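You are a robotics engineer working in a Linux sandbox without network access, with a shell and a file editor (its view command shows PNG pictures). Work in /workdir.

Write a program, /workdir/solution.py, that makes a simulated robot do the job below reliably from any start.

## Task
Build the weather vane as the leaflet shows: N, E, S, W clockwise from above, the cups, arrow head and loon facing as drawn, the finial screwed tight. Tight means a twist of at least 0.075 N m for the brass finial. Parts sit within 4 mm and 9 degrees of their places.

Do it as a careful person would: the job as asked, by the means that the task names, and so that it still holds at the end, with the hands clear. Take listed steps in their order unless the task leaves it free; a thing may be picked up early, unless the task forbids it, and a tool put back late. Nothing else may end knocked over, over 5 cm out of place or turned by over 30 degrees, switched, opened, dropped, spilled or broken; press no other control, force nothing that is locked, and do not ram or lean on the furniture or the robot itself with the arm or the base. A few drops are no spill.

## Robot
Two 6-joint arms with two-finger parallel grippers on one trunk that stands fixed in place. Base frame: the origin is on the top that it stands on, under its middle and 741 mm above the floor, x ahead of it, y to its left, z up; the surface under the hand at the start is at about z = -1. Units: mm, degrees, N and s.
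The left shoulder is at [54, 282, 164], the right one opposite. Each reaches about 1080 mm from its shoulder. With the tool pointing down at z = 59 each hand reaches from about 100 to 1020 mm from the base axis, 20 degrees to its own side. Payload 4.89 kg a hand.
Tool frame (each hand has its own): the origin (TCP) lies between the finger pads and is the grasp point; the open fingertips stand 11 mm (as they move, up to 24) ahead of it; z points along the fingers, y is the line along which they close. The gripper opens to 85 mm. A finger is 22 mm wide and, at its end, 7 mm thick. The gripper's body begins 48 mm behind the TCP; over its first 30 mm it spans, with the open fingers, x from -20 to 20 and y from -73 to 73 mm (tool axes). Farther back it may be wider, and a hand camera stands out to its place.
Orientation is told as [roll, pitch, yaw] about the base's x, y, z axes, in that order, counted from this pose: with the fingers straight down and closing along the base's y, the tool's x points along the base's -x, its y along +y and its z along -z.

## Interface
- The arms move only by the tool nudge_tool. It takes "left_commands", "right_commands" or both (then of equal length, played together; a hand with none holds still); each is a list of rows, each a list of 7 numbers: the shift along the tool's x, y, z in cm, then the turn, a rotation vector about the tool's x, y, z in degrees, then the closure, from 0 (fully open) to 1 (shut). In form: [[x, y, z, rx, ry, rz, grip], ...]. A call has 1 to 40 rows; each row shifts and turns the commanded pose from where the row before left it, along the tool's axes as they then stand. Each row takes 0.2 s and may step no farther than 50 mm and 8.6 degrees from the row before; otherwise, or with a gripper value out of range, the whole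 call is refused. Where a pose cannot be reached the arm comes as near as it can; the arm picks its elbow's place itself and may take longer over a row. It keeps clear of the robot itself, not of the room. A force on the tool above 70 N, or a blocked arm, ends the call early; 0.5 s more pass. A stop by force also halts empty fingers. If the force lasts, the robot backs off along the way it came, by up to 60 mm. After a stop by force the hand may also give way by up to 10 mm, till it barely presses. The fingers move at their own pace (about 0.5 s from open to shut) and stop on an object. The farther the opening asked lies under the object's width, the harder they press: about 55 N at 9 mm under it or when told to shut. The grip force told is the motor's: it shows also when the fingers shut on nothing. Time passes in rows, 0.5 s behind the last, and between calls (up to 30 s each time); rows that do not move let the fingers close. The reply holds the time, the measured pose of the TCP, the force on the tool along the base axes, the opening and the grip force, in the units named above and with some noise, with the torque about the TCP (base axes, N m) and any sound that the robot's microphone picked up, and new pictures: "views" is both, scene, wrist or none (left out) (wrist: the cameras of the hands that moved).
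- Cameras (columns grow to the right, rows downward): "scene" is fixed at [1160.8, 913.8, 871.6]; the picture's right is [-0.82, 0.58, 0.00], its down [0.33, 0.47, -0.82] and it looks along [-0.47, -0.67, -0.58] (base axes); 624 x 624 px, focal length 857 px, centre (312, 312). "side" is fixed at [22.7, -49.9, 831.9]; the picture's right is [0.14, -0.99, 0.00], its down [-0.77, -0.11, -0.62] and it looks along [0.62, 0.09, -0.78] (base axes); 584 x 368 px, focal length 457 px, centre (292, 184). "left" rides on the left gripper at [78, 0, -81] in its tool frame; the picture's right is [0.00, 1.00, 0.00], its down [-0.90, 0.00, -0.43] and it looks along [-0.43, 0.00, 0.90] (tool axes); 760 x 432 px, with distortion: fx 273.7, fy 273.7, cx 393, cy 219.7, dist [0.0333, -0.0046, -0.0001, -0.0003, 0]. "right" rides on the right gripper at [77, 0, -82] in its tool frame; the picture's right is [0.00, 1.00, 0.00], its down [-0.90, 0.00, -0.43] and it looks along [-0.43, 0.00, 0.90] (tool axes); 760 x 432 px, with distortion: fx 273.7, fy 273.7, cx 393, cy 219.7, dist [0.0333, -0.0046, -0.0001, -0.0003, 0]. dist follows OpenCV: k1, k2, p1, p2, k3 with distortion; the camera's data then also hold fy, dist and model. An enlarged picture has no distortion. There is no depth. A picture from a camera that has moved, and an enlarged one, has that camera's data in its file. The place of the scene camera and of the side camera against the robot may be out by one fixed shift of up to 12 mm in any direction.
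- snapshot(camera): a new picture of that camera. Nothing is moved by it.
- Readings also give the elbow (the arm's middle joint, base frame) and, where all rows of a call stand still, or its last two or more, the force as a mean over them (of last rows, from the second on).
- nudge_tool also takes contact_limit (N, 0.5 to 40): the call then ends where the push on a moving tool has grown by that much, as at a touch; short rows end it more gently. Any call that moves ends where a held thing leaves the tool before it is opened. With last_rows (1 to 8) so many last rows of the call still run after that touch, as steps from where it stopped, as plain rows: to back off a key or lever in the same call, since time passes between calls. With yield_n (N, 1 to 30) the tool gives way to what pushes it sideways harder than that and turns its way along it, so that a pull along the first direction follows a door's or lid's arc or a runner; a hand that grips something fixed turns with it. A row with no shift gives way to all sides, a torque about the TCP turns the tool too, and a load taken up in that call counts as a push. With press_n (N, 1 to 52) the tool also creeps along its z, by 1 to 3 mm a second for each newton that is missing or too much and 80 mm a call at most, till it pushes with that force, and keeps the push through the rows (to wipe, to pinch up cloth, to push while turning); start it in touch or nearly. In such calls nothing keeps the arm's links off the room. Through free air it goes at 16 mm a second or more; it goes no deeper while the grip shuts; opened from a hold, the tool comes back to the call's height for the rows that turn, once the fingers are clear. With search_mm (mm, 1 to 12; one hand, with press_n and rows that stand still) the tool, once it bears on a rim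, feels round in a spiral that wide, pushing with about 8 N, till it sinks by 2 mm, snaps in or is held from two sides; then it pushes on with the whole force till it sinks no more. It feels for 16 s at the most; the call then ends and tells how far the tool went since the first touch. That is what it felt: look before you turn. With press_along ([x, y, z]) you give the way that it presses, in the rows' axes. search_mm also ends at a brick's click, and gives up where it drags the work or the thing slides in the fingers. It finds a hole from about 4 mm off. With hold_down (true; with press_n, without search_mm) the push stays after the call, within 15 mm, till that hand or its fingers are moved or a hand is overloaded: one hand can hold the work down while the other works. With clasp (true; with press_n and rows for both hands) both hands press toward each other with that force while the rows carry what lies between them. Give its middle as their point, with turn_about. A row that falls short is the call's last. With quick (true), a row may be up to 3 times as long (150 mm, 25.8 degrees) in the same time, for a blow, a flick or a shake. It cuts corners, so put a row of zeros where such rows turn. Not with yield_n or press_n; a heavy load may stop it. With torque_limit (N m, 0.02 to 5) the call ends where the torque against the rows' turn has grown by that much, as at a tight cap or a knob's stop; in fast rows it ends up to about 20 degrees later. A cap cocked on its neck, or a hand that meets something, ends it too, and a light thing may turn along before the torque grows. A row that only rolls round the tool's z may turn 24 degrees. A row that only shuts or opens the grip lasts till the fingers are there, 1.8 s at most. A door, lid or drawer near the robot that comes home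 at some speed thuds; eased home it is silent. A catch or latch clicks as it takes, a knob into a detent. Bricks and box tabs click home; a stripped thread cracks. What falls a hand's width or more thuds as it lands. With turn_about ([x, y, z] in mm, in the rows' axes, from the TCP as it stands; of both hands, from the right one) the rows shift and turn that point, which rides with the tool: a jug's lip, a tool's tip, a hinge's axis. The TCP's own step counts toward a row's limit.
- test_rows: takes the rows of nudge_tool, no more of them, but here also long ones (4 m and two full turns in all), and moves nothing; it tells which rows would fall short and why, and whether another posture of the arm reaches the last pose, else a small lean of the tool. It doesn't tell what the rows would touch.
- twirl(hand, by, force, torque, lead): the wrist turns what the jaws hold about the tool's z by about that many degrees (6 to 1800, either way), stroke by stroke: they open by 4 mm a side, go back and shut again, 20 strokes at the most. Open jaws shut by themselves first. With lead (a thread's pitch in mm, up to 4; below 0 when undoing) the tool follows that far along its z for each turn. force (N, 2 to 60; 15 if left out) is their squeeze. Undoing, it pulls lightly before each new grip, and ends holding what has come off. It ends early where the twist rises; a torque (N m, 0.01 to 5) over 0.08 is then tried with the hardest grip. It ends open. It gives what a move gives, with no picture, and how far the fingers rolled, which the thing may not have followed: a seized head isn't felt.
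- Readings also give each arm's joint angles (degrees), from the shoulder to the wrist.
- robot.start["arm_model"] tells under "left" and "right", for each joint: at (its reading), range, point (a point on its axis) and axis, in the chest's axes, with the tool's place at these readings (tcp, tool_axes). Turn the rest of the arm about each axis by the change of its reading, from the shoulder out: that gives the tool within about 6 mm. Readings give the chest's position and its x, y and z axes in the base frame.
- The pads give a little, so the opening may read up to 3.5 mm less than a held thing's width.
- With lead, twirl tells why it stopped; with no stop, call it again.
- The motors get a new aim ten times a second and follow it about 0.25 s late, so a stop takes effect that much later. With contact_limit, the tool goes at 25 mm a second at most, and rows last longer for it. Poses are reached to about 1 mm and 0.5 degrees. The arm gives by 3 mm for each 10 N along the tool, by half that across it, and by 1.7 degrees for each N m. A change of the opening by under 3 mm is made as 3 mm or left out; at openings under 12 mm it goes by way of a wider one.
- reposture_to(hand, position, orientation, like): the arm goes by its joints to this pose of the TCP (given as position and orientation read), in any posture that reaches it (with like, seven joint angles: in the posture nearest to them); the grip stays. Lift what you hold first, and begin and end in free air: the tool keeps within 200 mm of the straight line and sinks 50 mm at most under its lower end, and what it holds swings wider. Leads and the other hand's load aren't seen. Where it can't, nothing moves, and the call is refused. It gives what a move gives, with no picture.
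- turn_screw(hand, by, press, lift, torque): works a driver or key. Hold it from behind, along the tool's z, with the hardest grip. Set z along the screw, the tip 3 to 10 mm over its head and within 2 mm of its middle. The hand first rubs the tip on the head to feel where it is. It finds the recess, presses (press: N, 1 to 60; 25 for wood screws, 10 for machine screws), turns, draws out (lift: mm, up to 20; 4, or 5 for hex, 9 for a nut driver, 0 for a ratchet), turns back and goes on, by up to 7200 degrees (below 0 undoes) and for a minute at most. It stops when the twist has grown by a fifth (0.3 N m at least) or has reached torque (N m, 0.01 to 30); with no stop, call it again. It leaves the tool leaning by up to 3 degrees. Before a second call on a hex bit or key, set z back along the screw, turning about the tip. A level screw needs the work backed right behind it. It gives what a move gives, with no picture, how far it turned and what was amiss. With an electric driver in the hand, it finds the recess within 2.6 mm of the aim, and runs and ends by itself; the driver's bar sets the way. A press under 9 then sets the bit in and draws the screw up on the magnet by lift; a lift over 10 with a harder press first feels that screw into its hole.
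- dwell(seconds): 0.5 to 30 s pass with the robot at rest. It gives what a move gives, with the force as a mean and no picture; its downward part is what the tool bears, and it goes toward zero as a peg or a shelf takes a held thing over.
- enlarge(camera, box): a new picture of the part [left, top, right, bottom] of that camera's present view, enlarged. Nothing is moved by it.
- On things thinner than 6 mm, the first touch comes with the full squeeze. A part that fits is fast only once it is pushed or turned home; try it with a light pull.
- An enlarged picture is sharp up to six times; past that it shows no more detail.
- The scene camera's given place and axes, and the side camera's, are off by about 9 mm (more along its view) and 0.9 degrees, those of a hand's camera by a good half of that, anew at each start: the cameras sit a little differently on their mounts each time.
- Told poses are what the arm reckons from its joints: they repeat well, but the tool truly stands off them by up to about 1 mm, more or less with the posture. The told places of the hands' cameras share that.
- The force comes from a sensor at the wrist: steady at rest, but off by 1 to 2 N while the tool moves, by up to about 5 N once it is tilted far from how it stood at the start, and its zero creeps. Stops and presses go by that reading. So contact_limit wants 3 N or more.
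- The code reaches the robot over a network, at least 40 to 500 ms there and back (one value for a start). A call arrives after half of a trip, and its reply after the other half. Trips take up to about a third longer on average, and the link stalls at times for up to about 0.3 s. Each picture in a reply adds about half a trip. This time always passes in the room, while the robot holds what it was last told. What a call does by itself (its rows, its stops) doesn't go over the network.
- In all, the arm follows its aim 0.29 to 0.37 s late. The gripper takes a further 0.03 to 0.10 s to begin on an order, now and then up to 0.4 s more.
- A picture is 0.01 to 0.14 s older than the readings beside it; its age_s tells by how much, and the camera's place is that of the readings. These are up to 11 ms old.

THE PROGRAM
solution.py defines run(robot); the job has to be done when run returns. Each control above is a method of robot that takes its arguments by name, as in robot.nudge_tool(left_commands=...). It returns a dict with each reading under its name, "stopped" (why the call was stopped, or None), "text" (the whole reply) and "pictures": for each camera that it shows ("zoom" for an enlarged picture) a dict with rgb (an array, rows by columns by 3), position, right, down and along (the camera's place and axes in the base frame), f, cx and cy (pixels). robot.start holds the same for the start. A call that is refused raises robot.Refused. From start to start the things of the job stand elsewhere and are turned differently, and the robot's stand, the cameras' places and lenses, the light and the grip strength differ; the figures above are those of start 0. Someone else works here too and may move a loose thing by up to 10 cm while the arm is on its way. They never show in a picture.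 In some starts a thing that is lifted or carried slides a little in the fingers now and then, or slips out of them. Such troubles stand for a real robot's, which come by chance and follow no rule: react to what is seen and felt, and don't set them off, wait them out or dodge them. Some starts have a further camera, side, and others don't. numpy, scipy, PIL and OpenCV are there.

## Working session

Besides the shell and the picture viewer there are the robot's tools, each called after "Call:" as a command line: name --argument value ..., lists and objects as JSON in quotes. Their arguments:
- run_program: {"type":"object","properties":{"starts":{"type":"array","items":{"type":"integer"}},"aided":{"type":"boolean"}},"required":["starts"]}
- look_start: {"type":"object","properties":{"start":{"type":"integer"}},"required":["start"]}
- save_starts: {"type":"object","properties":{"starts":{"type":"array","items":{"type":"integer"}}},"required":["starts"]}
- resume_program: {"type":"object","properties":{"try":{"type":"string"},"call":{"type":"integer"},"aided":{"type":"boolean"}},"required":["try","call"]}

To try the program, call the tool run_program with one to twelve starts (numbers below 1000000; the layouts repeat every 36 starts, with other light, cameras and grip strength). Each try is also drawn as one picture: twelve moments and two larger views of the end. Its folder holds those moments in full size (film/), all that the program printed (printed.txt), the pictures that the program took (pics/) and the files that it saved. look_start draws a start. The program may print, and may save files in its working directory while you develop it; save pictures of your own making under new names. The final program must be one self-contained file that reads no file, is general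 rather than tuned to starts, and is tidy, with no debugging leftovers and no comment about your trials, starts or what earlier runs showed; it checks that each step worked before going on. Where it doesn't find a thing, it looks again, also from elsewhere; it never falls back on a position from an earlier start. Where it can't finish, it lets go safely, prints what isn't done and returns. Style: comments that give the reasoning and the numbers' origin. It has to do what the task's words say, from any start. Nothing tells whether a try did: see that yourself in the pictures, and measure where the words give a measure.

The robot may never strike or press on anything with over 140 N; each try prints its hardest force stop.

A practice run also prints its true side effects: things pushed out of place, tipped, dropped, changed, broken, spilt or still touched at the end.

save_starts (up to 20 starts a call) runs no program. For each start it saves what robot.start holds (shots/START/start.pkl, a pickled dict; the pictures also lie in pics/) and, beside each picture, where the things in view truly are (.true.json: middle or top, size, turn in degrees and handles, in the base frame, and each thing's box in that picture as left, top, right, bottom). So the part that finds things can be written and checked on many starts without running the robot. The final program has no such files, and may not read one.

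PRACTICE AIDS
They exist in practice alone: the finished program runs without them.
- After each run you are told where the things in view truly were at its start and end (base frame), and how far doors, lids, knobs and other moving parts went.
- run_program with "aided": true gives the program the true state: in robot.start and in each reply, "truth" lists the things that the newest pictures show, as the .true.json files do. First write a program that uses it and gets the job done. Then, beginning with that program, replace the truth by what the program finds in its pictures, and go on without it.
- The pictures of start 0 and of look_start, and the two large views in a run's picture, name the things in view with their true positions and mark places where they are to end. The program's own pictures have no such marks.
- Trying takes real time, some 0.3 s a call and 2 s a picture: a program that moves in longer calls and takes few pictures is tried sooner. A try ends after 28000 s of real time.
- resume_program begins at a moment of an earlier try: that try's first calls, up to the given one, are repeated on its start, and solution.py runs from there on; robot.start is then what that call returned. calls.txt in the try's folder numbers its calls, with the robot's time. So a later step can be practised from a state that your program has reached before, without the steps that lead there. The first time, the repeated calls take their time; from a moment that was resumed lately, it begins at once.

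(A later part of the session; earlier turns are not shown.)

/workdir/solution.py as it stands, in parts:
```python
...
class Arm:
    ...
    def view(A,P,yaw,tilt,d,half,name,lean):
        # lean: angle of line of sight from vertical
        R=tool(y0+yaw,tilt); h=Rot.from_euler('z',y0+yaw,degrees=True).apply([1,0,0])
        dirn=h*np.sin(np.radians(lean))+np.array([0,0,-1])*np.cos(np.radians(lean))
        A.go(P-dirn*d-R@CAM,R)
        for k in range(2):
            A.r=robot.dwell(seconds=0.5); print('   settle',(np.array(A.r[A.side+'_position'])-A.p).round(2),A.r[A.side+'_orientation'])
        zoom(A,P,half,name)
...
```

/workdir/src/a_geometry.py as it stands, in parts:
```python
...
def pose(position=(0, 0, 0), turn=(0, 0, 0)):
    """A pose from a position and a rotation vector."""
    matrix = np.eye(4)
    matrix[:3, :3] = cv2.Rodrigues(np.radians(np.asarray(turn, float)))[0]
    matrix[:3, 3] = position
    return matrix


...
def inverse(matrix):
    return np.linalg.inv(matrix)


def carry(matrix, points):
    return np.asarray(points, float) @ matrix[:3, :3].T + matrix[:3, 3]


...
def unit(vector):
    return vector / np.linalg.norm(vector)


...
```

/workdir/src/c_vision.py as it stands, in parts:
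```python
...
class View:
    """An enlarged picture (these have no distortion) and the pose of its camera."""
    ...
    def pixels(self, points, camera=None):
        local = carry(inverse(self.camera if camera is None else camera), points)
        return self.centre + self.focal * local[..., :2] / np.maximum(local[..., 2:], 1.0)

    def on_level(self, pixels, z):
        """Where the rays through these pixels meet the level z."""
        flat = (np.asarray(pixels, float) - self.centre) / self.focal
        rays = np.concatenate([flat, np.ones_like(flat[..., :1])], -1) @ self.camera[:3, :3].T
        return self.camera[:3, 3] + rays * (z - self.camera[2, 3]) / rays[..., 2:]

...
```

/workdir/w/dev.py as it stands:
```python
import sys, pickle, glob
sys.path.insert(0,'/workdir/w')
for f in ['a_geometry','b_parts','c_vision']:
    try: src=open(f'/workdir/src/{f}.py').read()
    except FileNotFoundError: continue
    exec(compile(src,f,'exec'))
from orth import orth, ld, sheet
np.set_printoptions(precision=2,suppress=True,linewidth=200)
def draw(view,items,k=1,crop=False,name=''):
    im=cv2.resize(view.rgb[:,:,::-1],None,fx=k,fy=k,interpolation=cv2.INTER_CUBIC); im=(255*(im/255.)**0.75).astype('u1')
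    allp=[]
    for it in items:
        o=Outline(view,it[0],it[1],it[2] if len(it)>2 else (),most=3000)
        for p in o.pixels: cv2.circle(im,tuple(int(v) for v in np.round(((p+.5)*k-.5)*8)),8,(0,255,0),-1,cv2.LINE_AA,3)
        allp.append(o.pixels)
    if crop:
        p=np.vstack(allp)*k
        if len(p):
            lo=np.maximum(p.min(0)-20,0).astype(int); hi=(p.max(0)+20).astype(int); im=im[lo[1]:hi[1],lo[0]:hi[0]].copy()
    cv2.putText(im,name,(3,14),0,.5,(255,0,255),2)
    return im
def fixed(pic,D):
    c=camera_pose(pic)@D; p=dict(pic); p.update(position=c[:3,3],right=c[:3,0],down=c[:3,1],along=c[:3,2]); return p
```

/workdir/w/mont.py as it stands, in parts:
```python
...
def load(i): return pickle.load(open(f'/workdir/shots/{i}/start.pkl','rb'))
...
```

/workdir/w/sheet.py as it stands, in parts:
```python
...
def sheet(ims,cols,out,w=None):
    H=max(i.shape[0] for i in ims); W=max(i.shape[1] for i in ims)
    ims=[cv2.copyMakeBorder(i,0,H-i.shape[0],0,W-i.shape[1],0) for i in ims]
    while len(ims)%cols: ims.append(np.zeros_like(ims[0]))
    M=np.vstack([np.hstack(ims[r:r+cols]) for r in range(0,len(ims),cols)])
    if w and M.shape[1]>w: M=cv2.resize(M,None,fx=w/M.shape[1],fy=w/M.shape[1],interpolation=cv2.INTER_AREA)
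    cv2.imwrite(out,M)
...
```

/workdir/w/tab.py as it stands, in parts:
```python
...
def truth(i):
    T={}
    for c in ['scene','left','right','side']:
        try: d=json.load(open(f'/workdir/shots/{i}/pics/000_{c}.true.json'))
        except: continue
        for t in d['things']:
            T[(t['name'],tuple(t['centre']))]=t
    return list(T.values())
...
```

View /workdir/w/o.png

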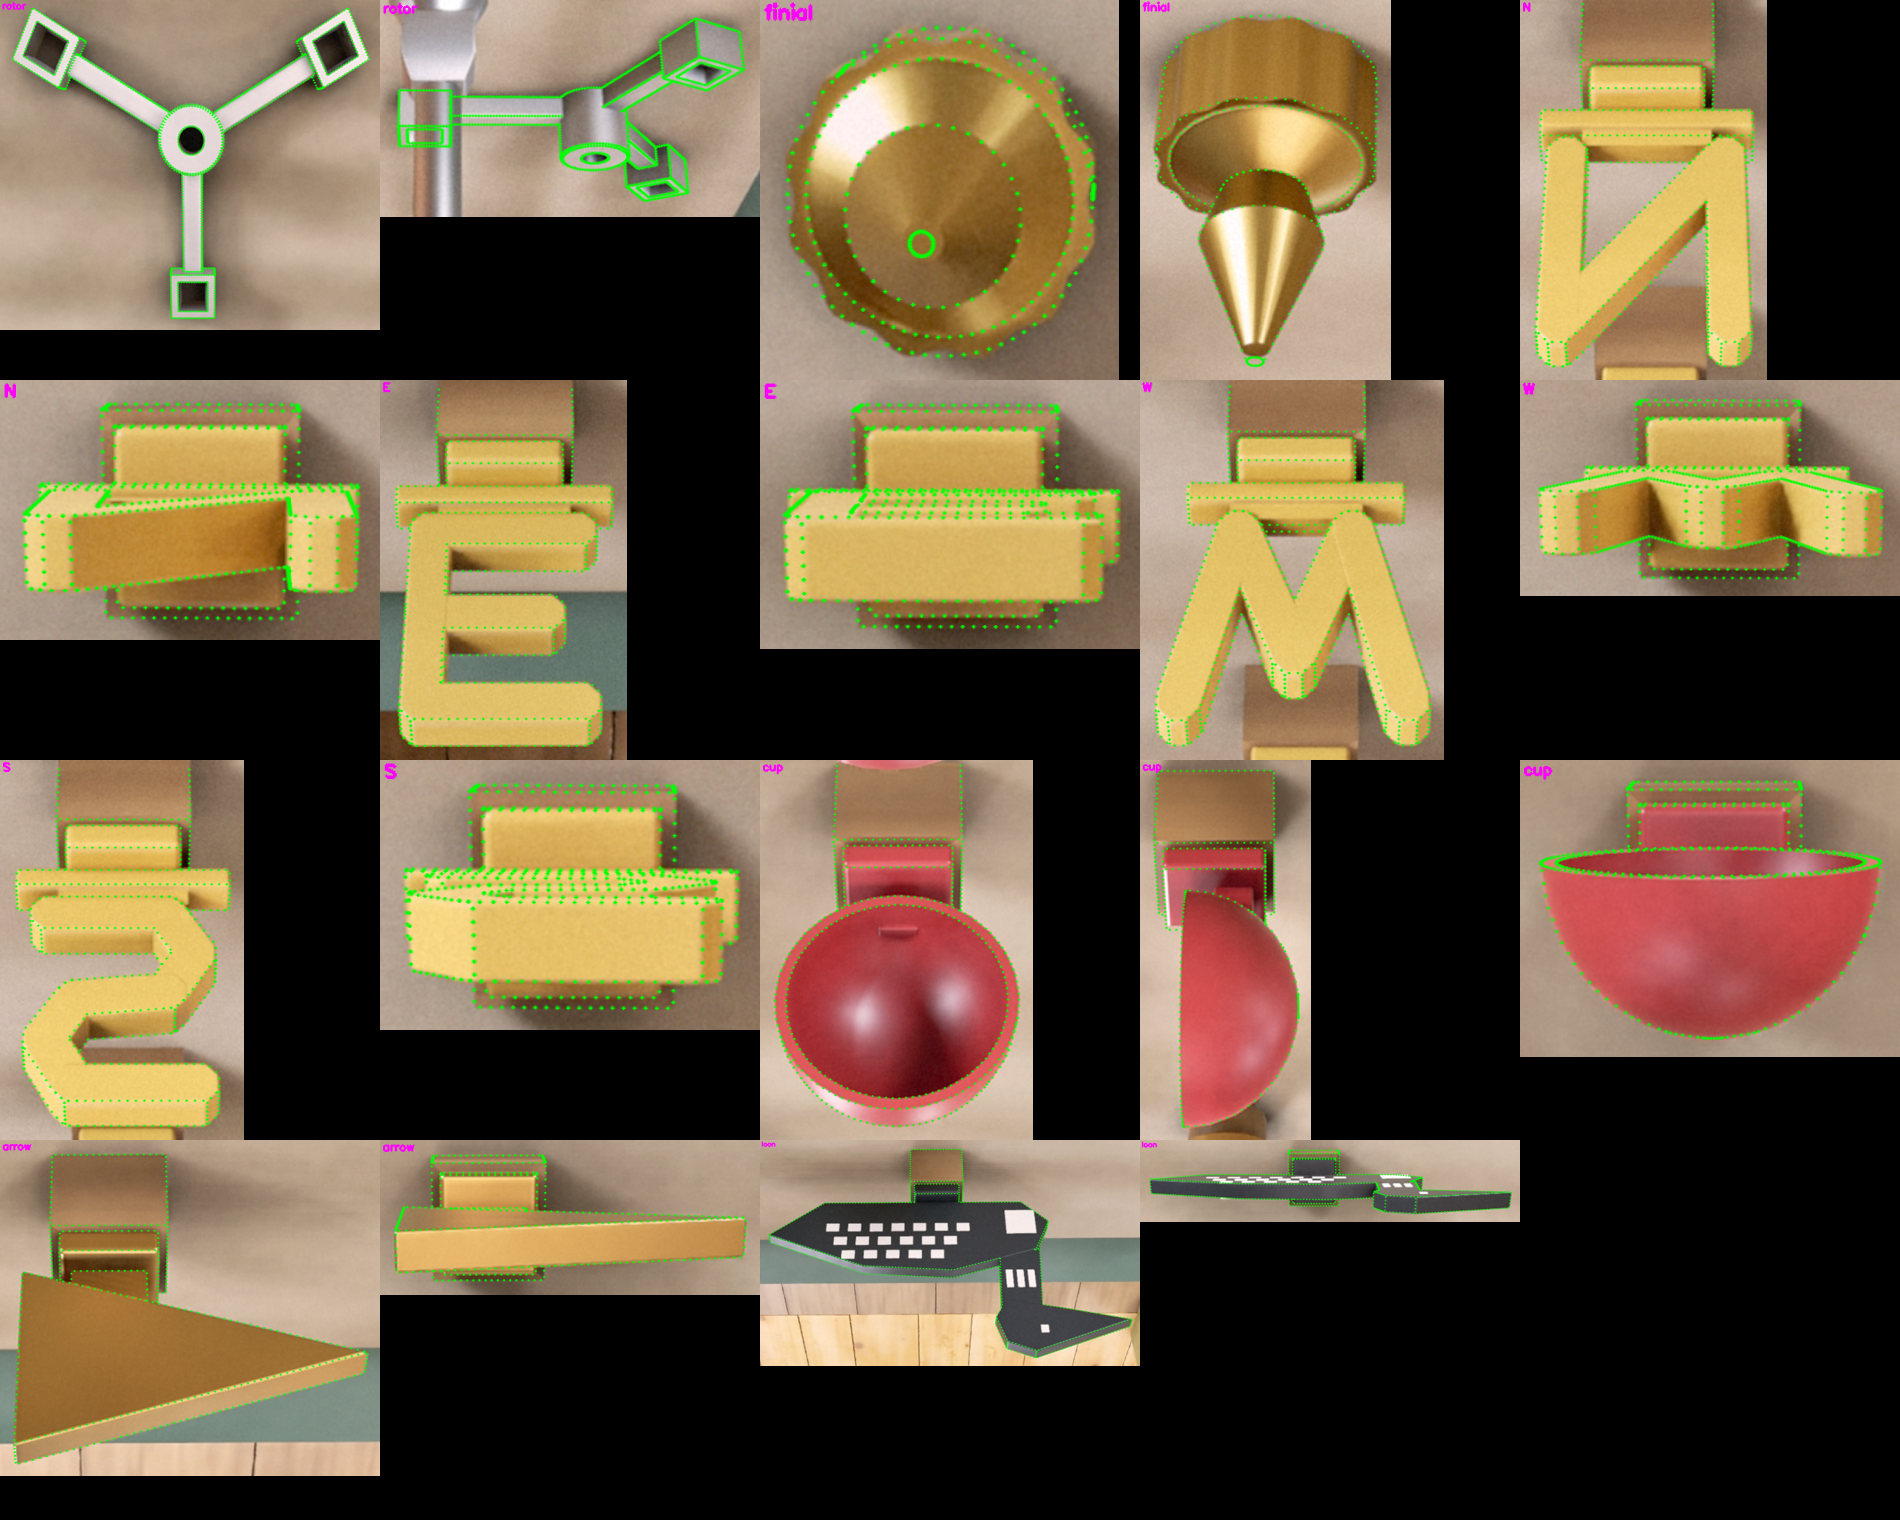

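```bash
cd /workdir/w
cat > m8.py <<'E'
from dev import *
import json
from tab import truth
j=json.load(open('/workdir/runs/003_start2/pics/001_zoom.json')); j['rgb']=np.zeros((624,624,3),'u1'); v=View(j)
BL,BR,K=v.on_level([[36,386],[463,592],[604,495]],0)
e=unit(BR-BL); o=v.camera[:3,3]; r=v.on_level([[170,47]],0)[0]-o; TL=o+r*((BL-o)@e)/(r@e)
F=pose([445,-131,6],[0,0,76]); s=228/233
for n,p in dict(BL=BL,BR=BR,K=K,TL=TL).items(): print(n,p,carry(inverse(F),p)/s)
sc=pickle.load(open('/workdir/shots/2/start.pkl','rb'))['pictures']['scene']; v=View(sc)
for px in [[733*1.3-624*2+0,0]]: pass
print(carry(inverse(F),v.on_level(np.array([[83,242],[392,423],[474,335]])*1.3,6))/s)
L=[carry(inverse(F),p)/s for p in (BL,BR,K,TL)]
I=[]
for i in [3,5,9,16,20,22,31,33]:
    f=[t for t in truth(i) if 'foot' in t['name']][0]; F=pose([*f['centre'][:2],f['foot_top_z'][0]],[0,0,f['yaw']]); s=f['size'][2]/233
    v=View(pickle.load(open(f'/workdir/shots/{i}/start.pkl','rb'))['pictures']['scene']); im=v.rgb[:,:,::-1].copy()
    P=np.array([L[0],L[1],L[3]+L[1]-L[0],L[3]])*s
    cv2.polylines(im,[v.pixels(carry(F,P)).astype(np.int32)],True,(0,255,0),2)
    cv2.polylines(im,[v.pixels(carry(F,np.array([[-440,-210,0],[440,-210,0],[440,135,0],[-440,135,0]])*s)).astype(np.int32)],True,(255,0,255),1)
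    I.append(cv2.resize(im,(470,470),interpolation=cv2.INTER_AREA))
sheet(I,4,'o.png')
E
python3 m8.py
```

```text
BL [ 180.91 -191.55    0.  ] [-125.33  246.89   -6.13]
BR [303.42 214.03   0.  ] [307.12 225.68  -6.13]
K [116.77 273.09   0.  ] [319.54 425.37  -6.13]
TL [  37.2  -148.14  269.24] [-117.82  400.12  269.01]
[[-437.4  -171.94    0.  ]
 [ 457.74 -155.01    0.  ]
 [ 448.14  164.29    0.  ]]
```

View /workdir/w/o.png

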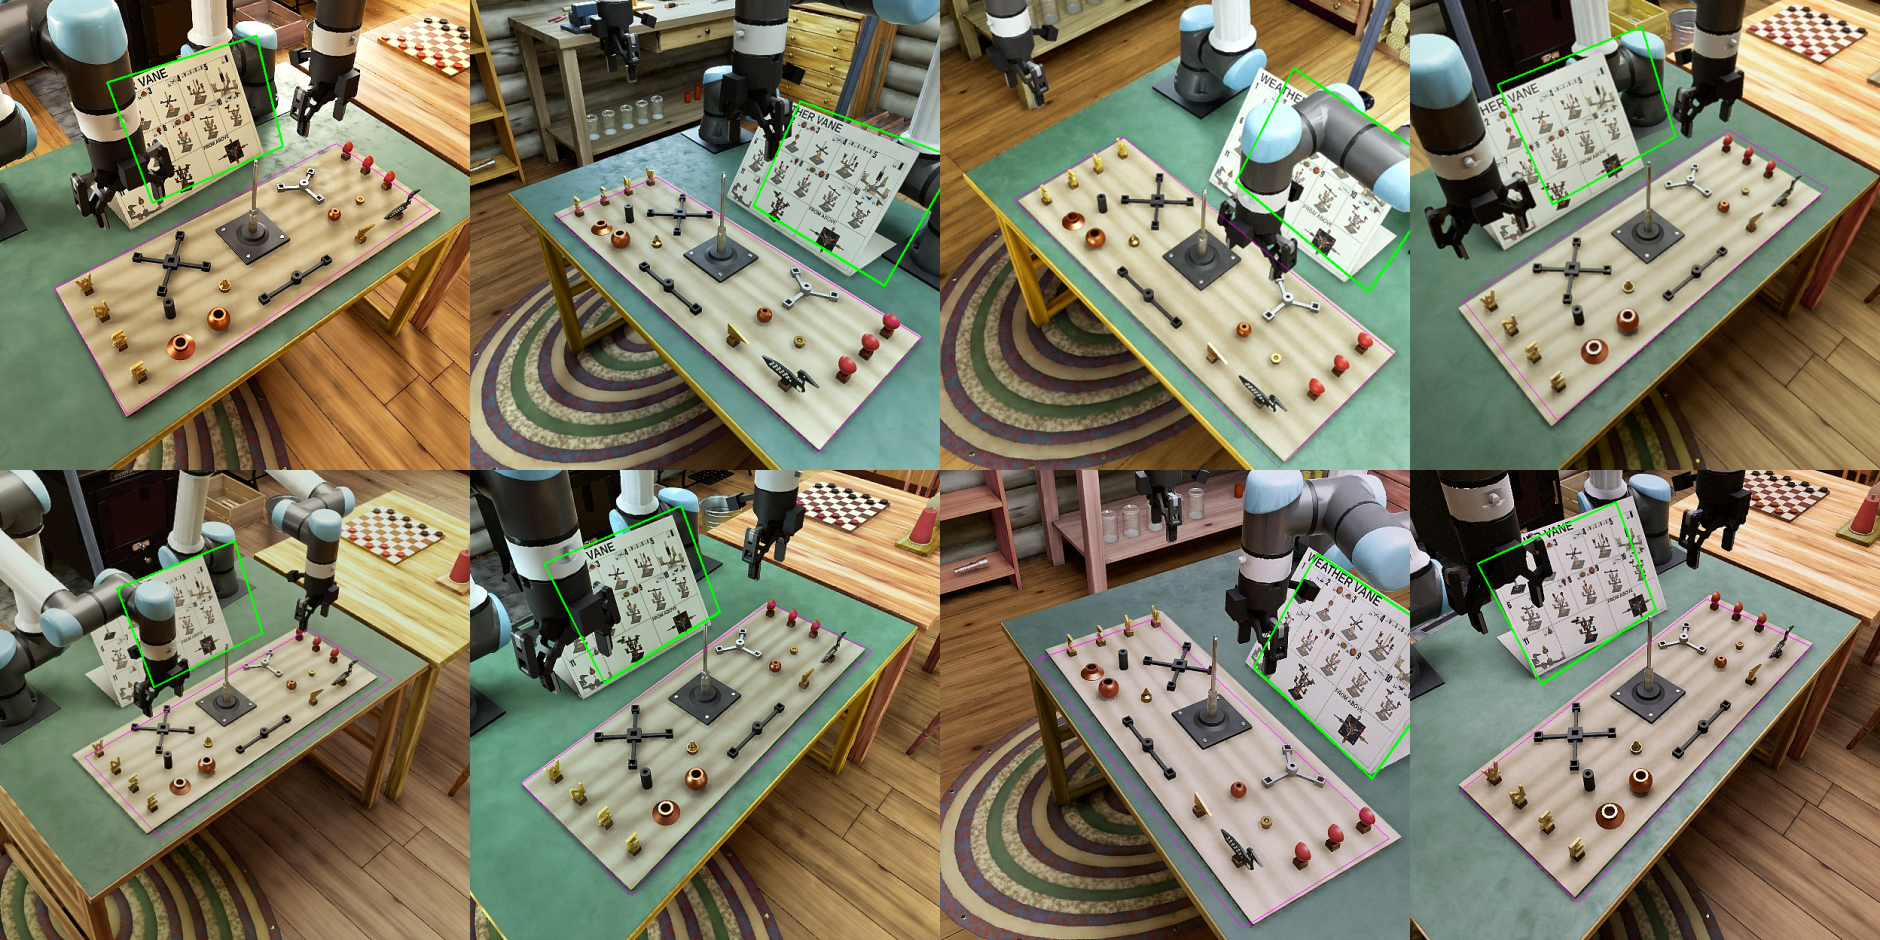

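```bash
cd /workdir && ls -la . src w runs && cat src/a_geometry.py
```

```text
.:
total 44
drwxr-xr-x  8 agent agent 4096 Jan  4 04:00 .
drwxr-xr-x 22 root  root  4096 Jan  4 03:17 ..
drwxr-xr-x  2 agent agent 4096 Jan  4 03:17 pics
drwxr-xr-x  7 agent agent 4096 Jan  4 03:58 runs
drwxr-xr-x 38 agent agent 4096 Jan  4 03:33 shots
-rw-r--r--  1 agent agent 4192 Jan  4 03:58 solution.py
drwxr-xr-x  2 agent agent 4096 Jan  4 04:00 src
drwxr-xr-x  3 agent agent 4096 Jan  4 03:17 start0
drwxr-xr-x  2 agent agent 4096 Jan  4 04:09 w

runs:
total 28
drwxr-xr-x 7 agent agent 4096 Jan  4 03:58 .
drwxr-xr-x 8 agent agent 4096 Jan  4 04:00 ..
drwxr-xr-x 4 agent agent 4096 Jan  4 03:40 003_start2
drwxr-xr-x 4 agent agent 4096 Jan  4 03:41 004_start2
drwxr-xr-x 4 agent agent 4096 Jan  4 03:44 005_start18
drwxr-xr-x 4 agent agent 4096 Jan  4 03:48 006_start18
drwxr-xr-x 4 agent agent 4096 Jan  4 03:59 007_start18

src:
total 28
drwxr-xr-x 2 agent agent 4096 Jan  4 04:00 .
drwxr-xr-x 8 agent agent 4096 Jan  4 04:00 ..
-rw-r--r-- 1 agent agent 5938 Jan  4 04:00 a_geometry.py
-rw-r--r-- 1 agent agent 8538 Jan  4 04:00 c_vision.py

w:
total 24496
drwxr-xr-x 2 agent agent    4096 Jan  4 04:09 .
drwxr-xr-x 8 agent agent    4096 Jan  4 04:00 ..
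-rw-r--r-- 1 agent agent     293 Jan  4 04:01 D18.pkl
-rw-r--r-- 1 agent agent    1122 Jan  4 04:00 dev.py
-rw-r--r-- 1 agent agent    3928 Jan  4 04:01 dims.py
-rw-r--r-- 1 agent agent  495647 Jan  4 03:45 g.png
-rw-r--r-- 1 agent agent 3776887 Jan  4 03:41 leaflet.png
-rw-r--r-- 1 agent agent    2849 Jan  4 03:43 lib0.py
-rw-r--r-- 1 agent agent     350 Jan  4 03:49 m1.py
-rw-r--r-- 1 agent agent     721 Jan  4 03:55 m2.py
-rw-r--r-- 1 agent agent     485 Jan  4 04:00 m3.py
-rw-r--r-- 1 agent agent    1800 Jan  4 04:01 m4.py
-rw-r--r-- 1 agent agent     989 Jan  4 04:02 m5.py
-rw-r--r-- 1 agent agent    3296 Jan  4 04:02 m6.py
-rw-r--r-- 1 agent agent    4544 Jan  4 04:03 m7.py
-rw-r--r-- 1 agent agent    1342 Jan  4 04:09 m8.py
-rw-r--r-- 1 agent agent     866 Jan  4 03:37 mont.py
-rw-r--r-- 1 agent agent 5018095 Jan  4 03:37 mont0.png
-rw-r--r-- 1 agent agent 4873933 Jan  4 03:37 mont1.png
-rw-r--r-- 1 agent agent 4926224 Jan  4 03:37 mont2.png
-rw-r--r-- 1 agent agent 3275383 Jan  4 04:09 o.png
-rw-r--r-- 1 agent agent  749080 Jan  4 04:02 o1.png
-rw-r--r-- 1 agent agent  714233 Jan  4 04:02 o2.png
-rw-r--r-- 1 agent agent 1153524 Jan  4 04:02 o3.png
-rw-r--r-- 1 agent agent    1311 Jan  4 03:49 orth.py
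-rw-r--r-- 1 agent agent     736 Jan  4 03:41 rect.py
-rw-r--r-- 1 agent agent     835 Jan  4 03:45 sheet.py
-rw-r--r-- 1 agent agent    1249 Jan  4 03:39 tab.py
import cv2
import numpy as np
from scipy.optimize import linear_sum_assignment
from scipy.spatial import ConvexHull, cKDTree
from scipy.spatial.transform import Rotation

UP = np.array([0.0, 0.0, 1.0])


# ------------------------------------------------------------------------------------------------
# Poses: 4 x 4 matrices, in mm and degrees
# ------------------------------------------------------------------------------------------------

def pose(position=(0, 0, 0), turn=(0, 0, 0)):
    """A pose from a position and a rotation vector."""
    matrix = np.eye(4)
    matrix[:3, :3] = cv2.Rodrigues(np.radians(np.asarray(turn, float)))[0]
    matrix[:3, 3] = position
    return matrix


def spin(yaw):
    return pose(turn=(0, 0, yaw))


def shifted(matrix, by):
    """The same pose, moved along the base's axes."""
    return pose(by) @ matrix


def inverse(matrix):
    return np.linalg.inv(matrix)


def carry(matrix, points):
    return np.asarray(points, float) @ matrix[:3, :3].T + matrix[:3, 3]


def turn_of(matrix):
    return Rotation.from_matrix(matrix[:3, :3]).as_rotvec(degrees=True)


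def yaw_of(matrix):
    return np.degrees(np.arctan2(matrix[1, 0], matrix[0, 0]))


def angle_between(a, b):
    return np.degrees(np.arctan2(np.linalg.norm(np.cross(a, b)), np.dot(a, b)))


def unit(vector):
    return vector / np.linalg.norm(vector)


def wrap(angle, period=360.0):
    return (angle + period / 2) % period - period / 2


# ------------------------------------------------------------------------------------------------
# Shapes: unions of convex solids, each given by its corner points
# ------------------------------------------------------------------------------------------------

def box(x, y, z):
    """Each extent is a (from, to) pair, or a width about zero."""
    x, y, z = [(-e / 2, e / 2) if np.isscalar(e) else e for e in (x, y, z)]
    return np.array([(a, b, c) for a in x for b in y for c in z], float)


def circle(radius, z, sides=36):
    angle = np.arange(sides) * 2 * np.pi / sides
    return np.column_stack([radius * np.cos(angle), radius * np.sin(angle), np.full(sides, z)])


def square(side, z):
    return np.array([(a * side / 2, b * side / 2, z) for a, b in ((1, 1), (-1, 1), (-1, -1), (1, -1))])


def turned(*profile, sides=36):
    """A solid of revolution about z, from (radius, height) pairs."""
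    return np.vstack([circle(radius, z, sides) for radius, z in profile])


def plate(outline, thickness):
    """An upright plate from its (x, z) outline."""
    return np.array([(x, y, z) for x, z in outline for y in (-thickness / 2, thickness / 2)], float)


class Shape:
    """Convex solids, with sample points on every edge that a picture may show.

    `rims` are the outlines of holes, as (points, normal of the face that they lie on).
    """

    def __init__(self, solids, rims=(), scale=1.0, step=1.5):
        self.solids = [np.asarray(solid) * scale for solid in solids]
        self.planes, edges = [], []
        for solid in self.solids:
            hull = ConvexHull(solid)
            self.planes.append(np.unique(hull.equations.round(5), axis=0))
            for face, (corners, others) in enumerate(zip(hull.simplices, hull.neighbors)):
                for k, other in enumerate(others):
                    n1, n2 = hull.equations[face, :3], hull.equations[other, :3]
                    if other > face and n1 @ n2 < 0.9999:
                        edges.append((*solid[np.delete(corners, k)], n1, n2, 0))
        for points, normal in rims:
            points = np.asarray(points) * scale
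            edges += [(a, b, normal, normal, 1) for a, b in zip(points, np.roll(points, 1, 0))]
        a, b, n1, n2, rim = (np.array(column, float) for column in zip(*edges))
        length = np.linalg.norm(b - a, axis=1)
        count = np.maximum(1, np.round(length / step)).astype(int)
        edge = np.repeat(np.arange(len(a)), count)
        along = (np.concatenate([np.arange(n) for n in count]) + 0.5) / count[edge]
        points = a[edge] + along[:, None] * (b - a)[edge]
        n1, n2, rim = n1[edge], n2[edge], rim[edge] > 0
        # Where solids overlap, an edge is real only if one or three of the four quarters round it
        # are filled; with two it lies in a flat face, with four it is buried.
        sharp = ((n1 * n2).sum(1) < 0.93) & ~rim
        out, across = n1 + n2, n1 - n2
        out /= np.linalg.norm(out, axis=1, keepdims=True)
        across /= np.linalg.norm(across, axis=1, keepdims=True) + 1e-9
        filled = sum(self.depth(points + 0.1 * way) > 0 for way in (out, -out, across, -across))
        keep = ~sharp | (filled % 2 == 1)
        self.points, self.n1, self.n2 = points[keep], n1[keep], n2[keep]
        self.tangents = ((b - a) / length[:, None])[edge][keep]
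        self.lengths = (length / count)[edge][keep]
        self.sharp = (sharp | rim)[keep]
        self.corners = np.vstack(self.solids)
        self.middle = (self.corners.min(0) + self.corners.max(0)) / 2
        self.radius = np.linalg.norm(self.corners - self.middle, axis=1).max()

    def depth(self, points):
        """How far inside the shape each point lies; outside, minus a lower bound of its distance."""
        return -np.min([(points @ p[:, :3].T + p[:, 3]).max(1) for p in self.planes], axis=0)

    def hides(self, points, eye):
        """Which of the points the shape hides from the eye (all in the shape's frame)."""
        hidden = np.zeros(len(points), bool)
        for planes in self.planes:
            at_point = points @ planes[:, :3].T + planes[:, 3] + 0.08
            at_eye = planes[:, :3] @ eye + planes[:, 3] + 0.08
            with np.errstate(divide="ignore", invalid="ignore"):
                cut = at_point / (at_point - at_eye)
            enter = np.where(at_point > at_eye, cut, 0).max(1)
            leave = np.where(at_point < at_eye, cut, 1).min(1)
            hidden |= enter < leave
        return hidden
```

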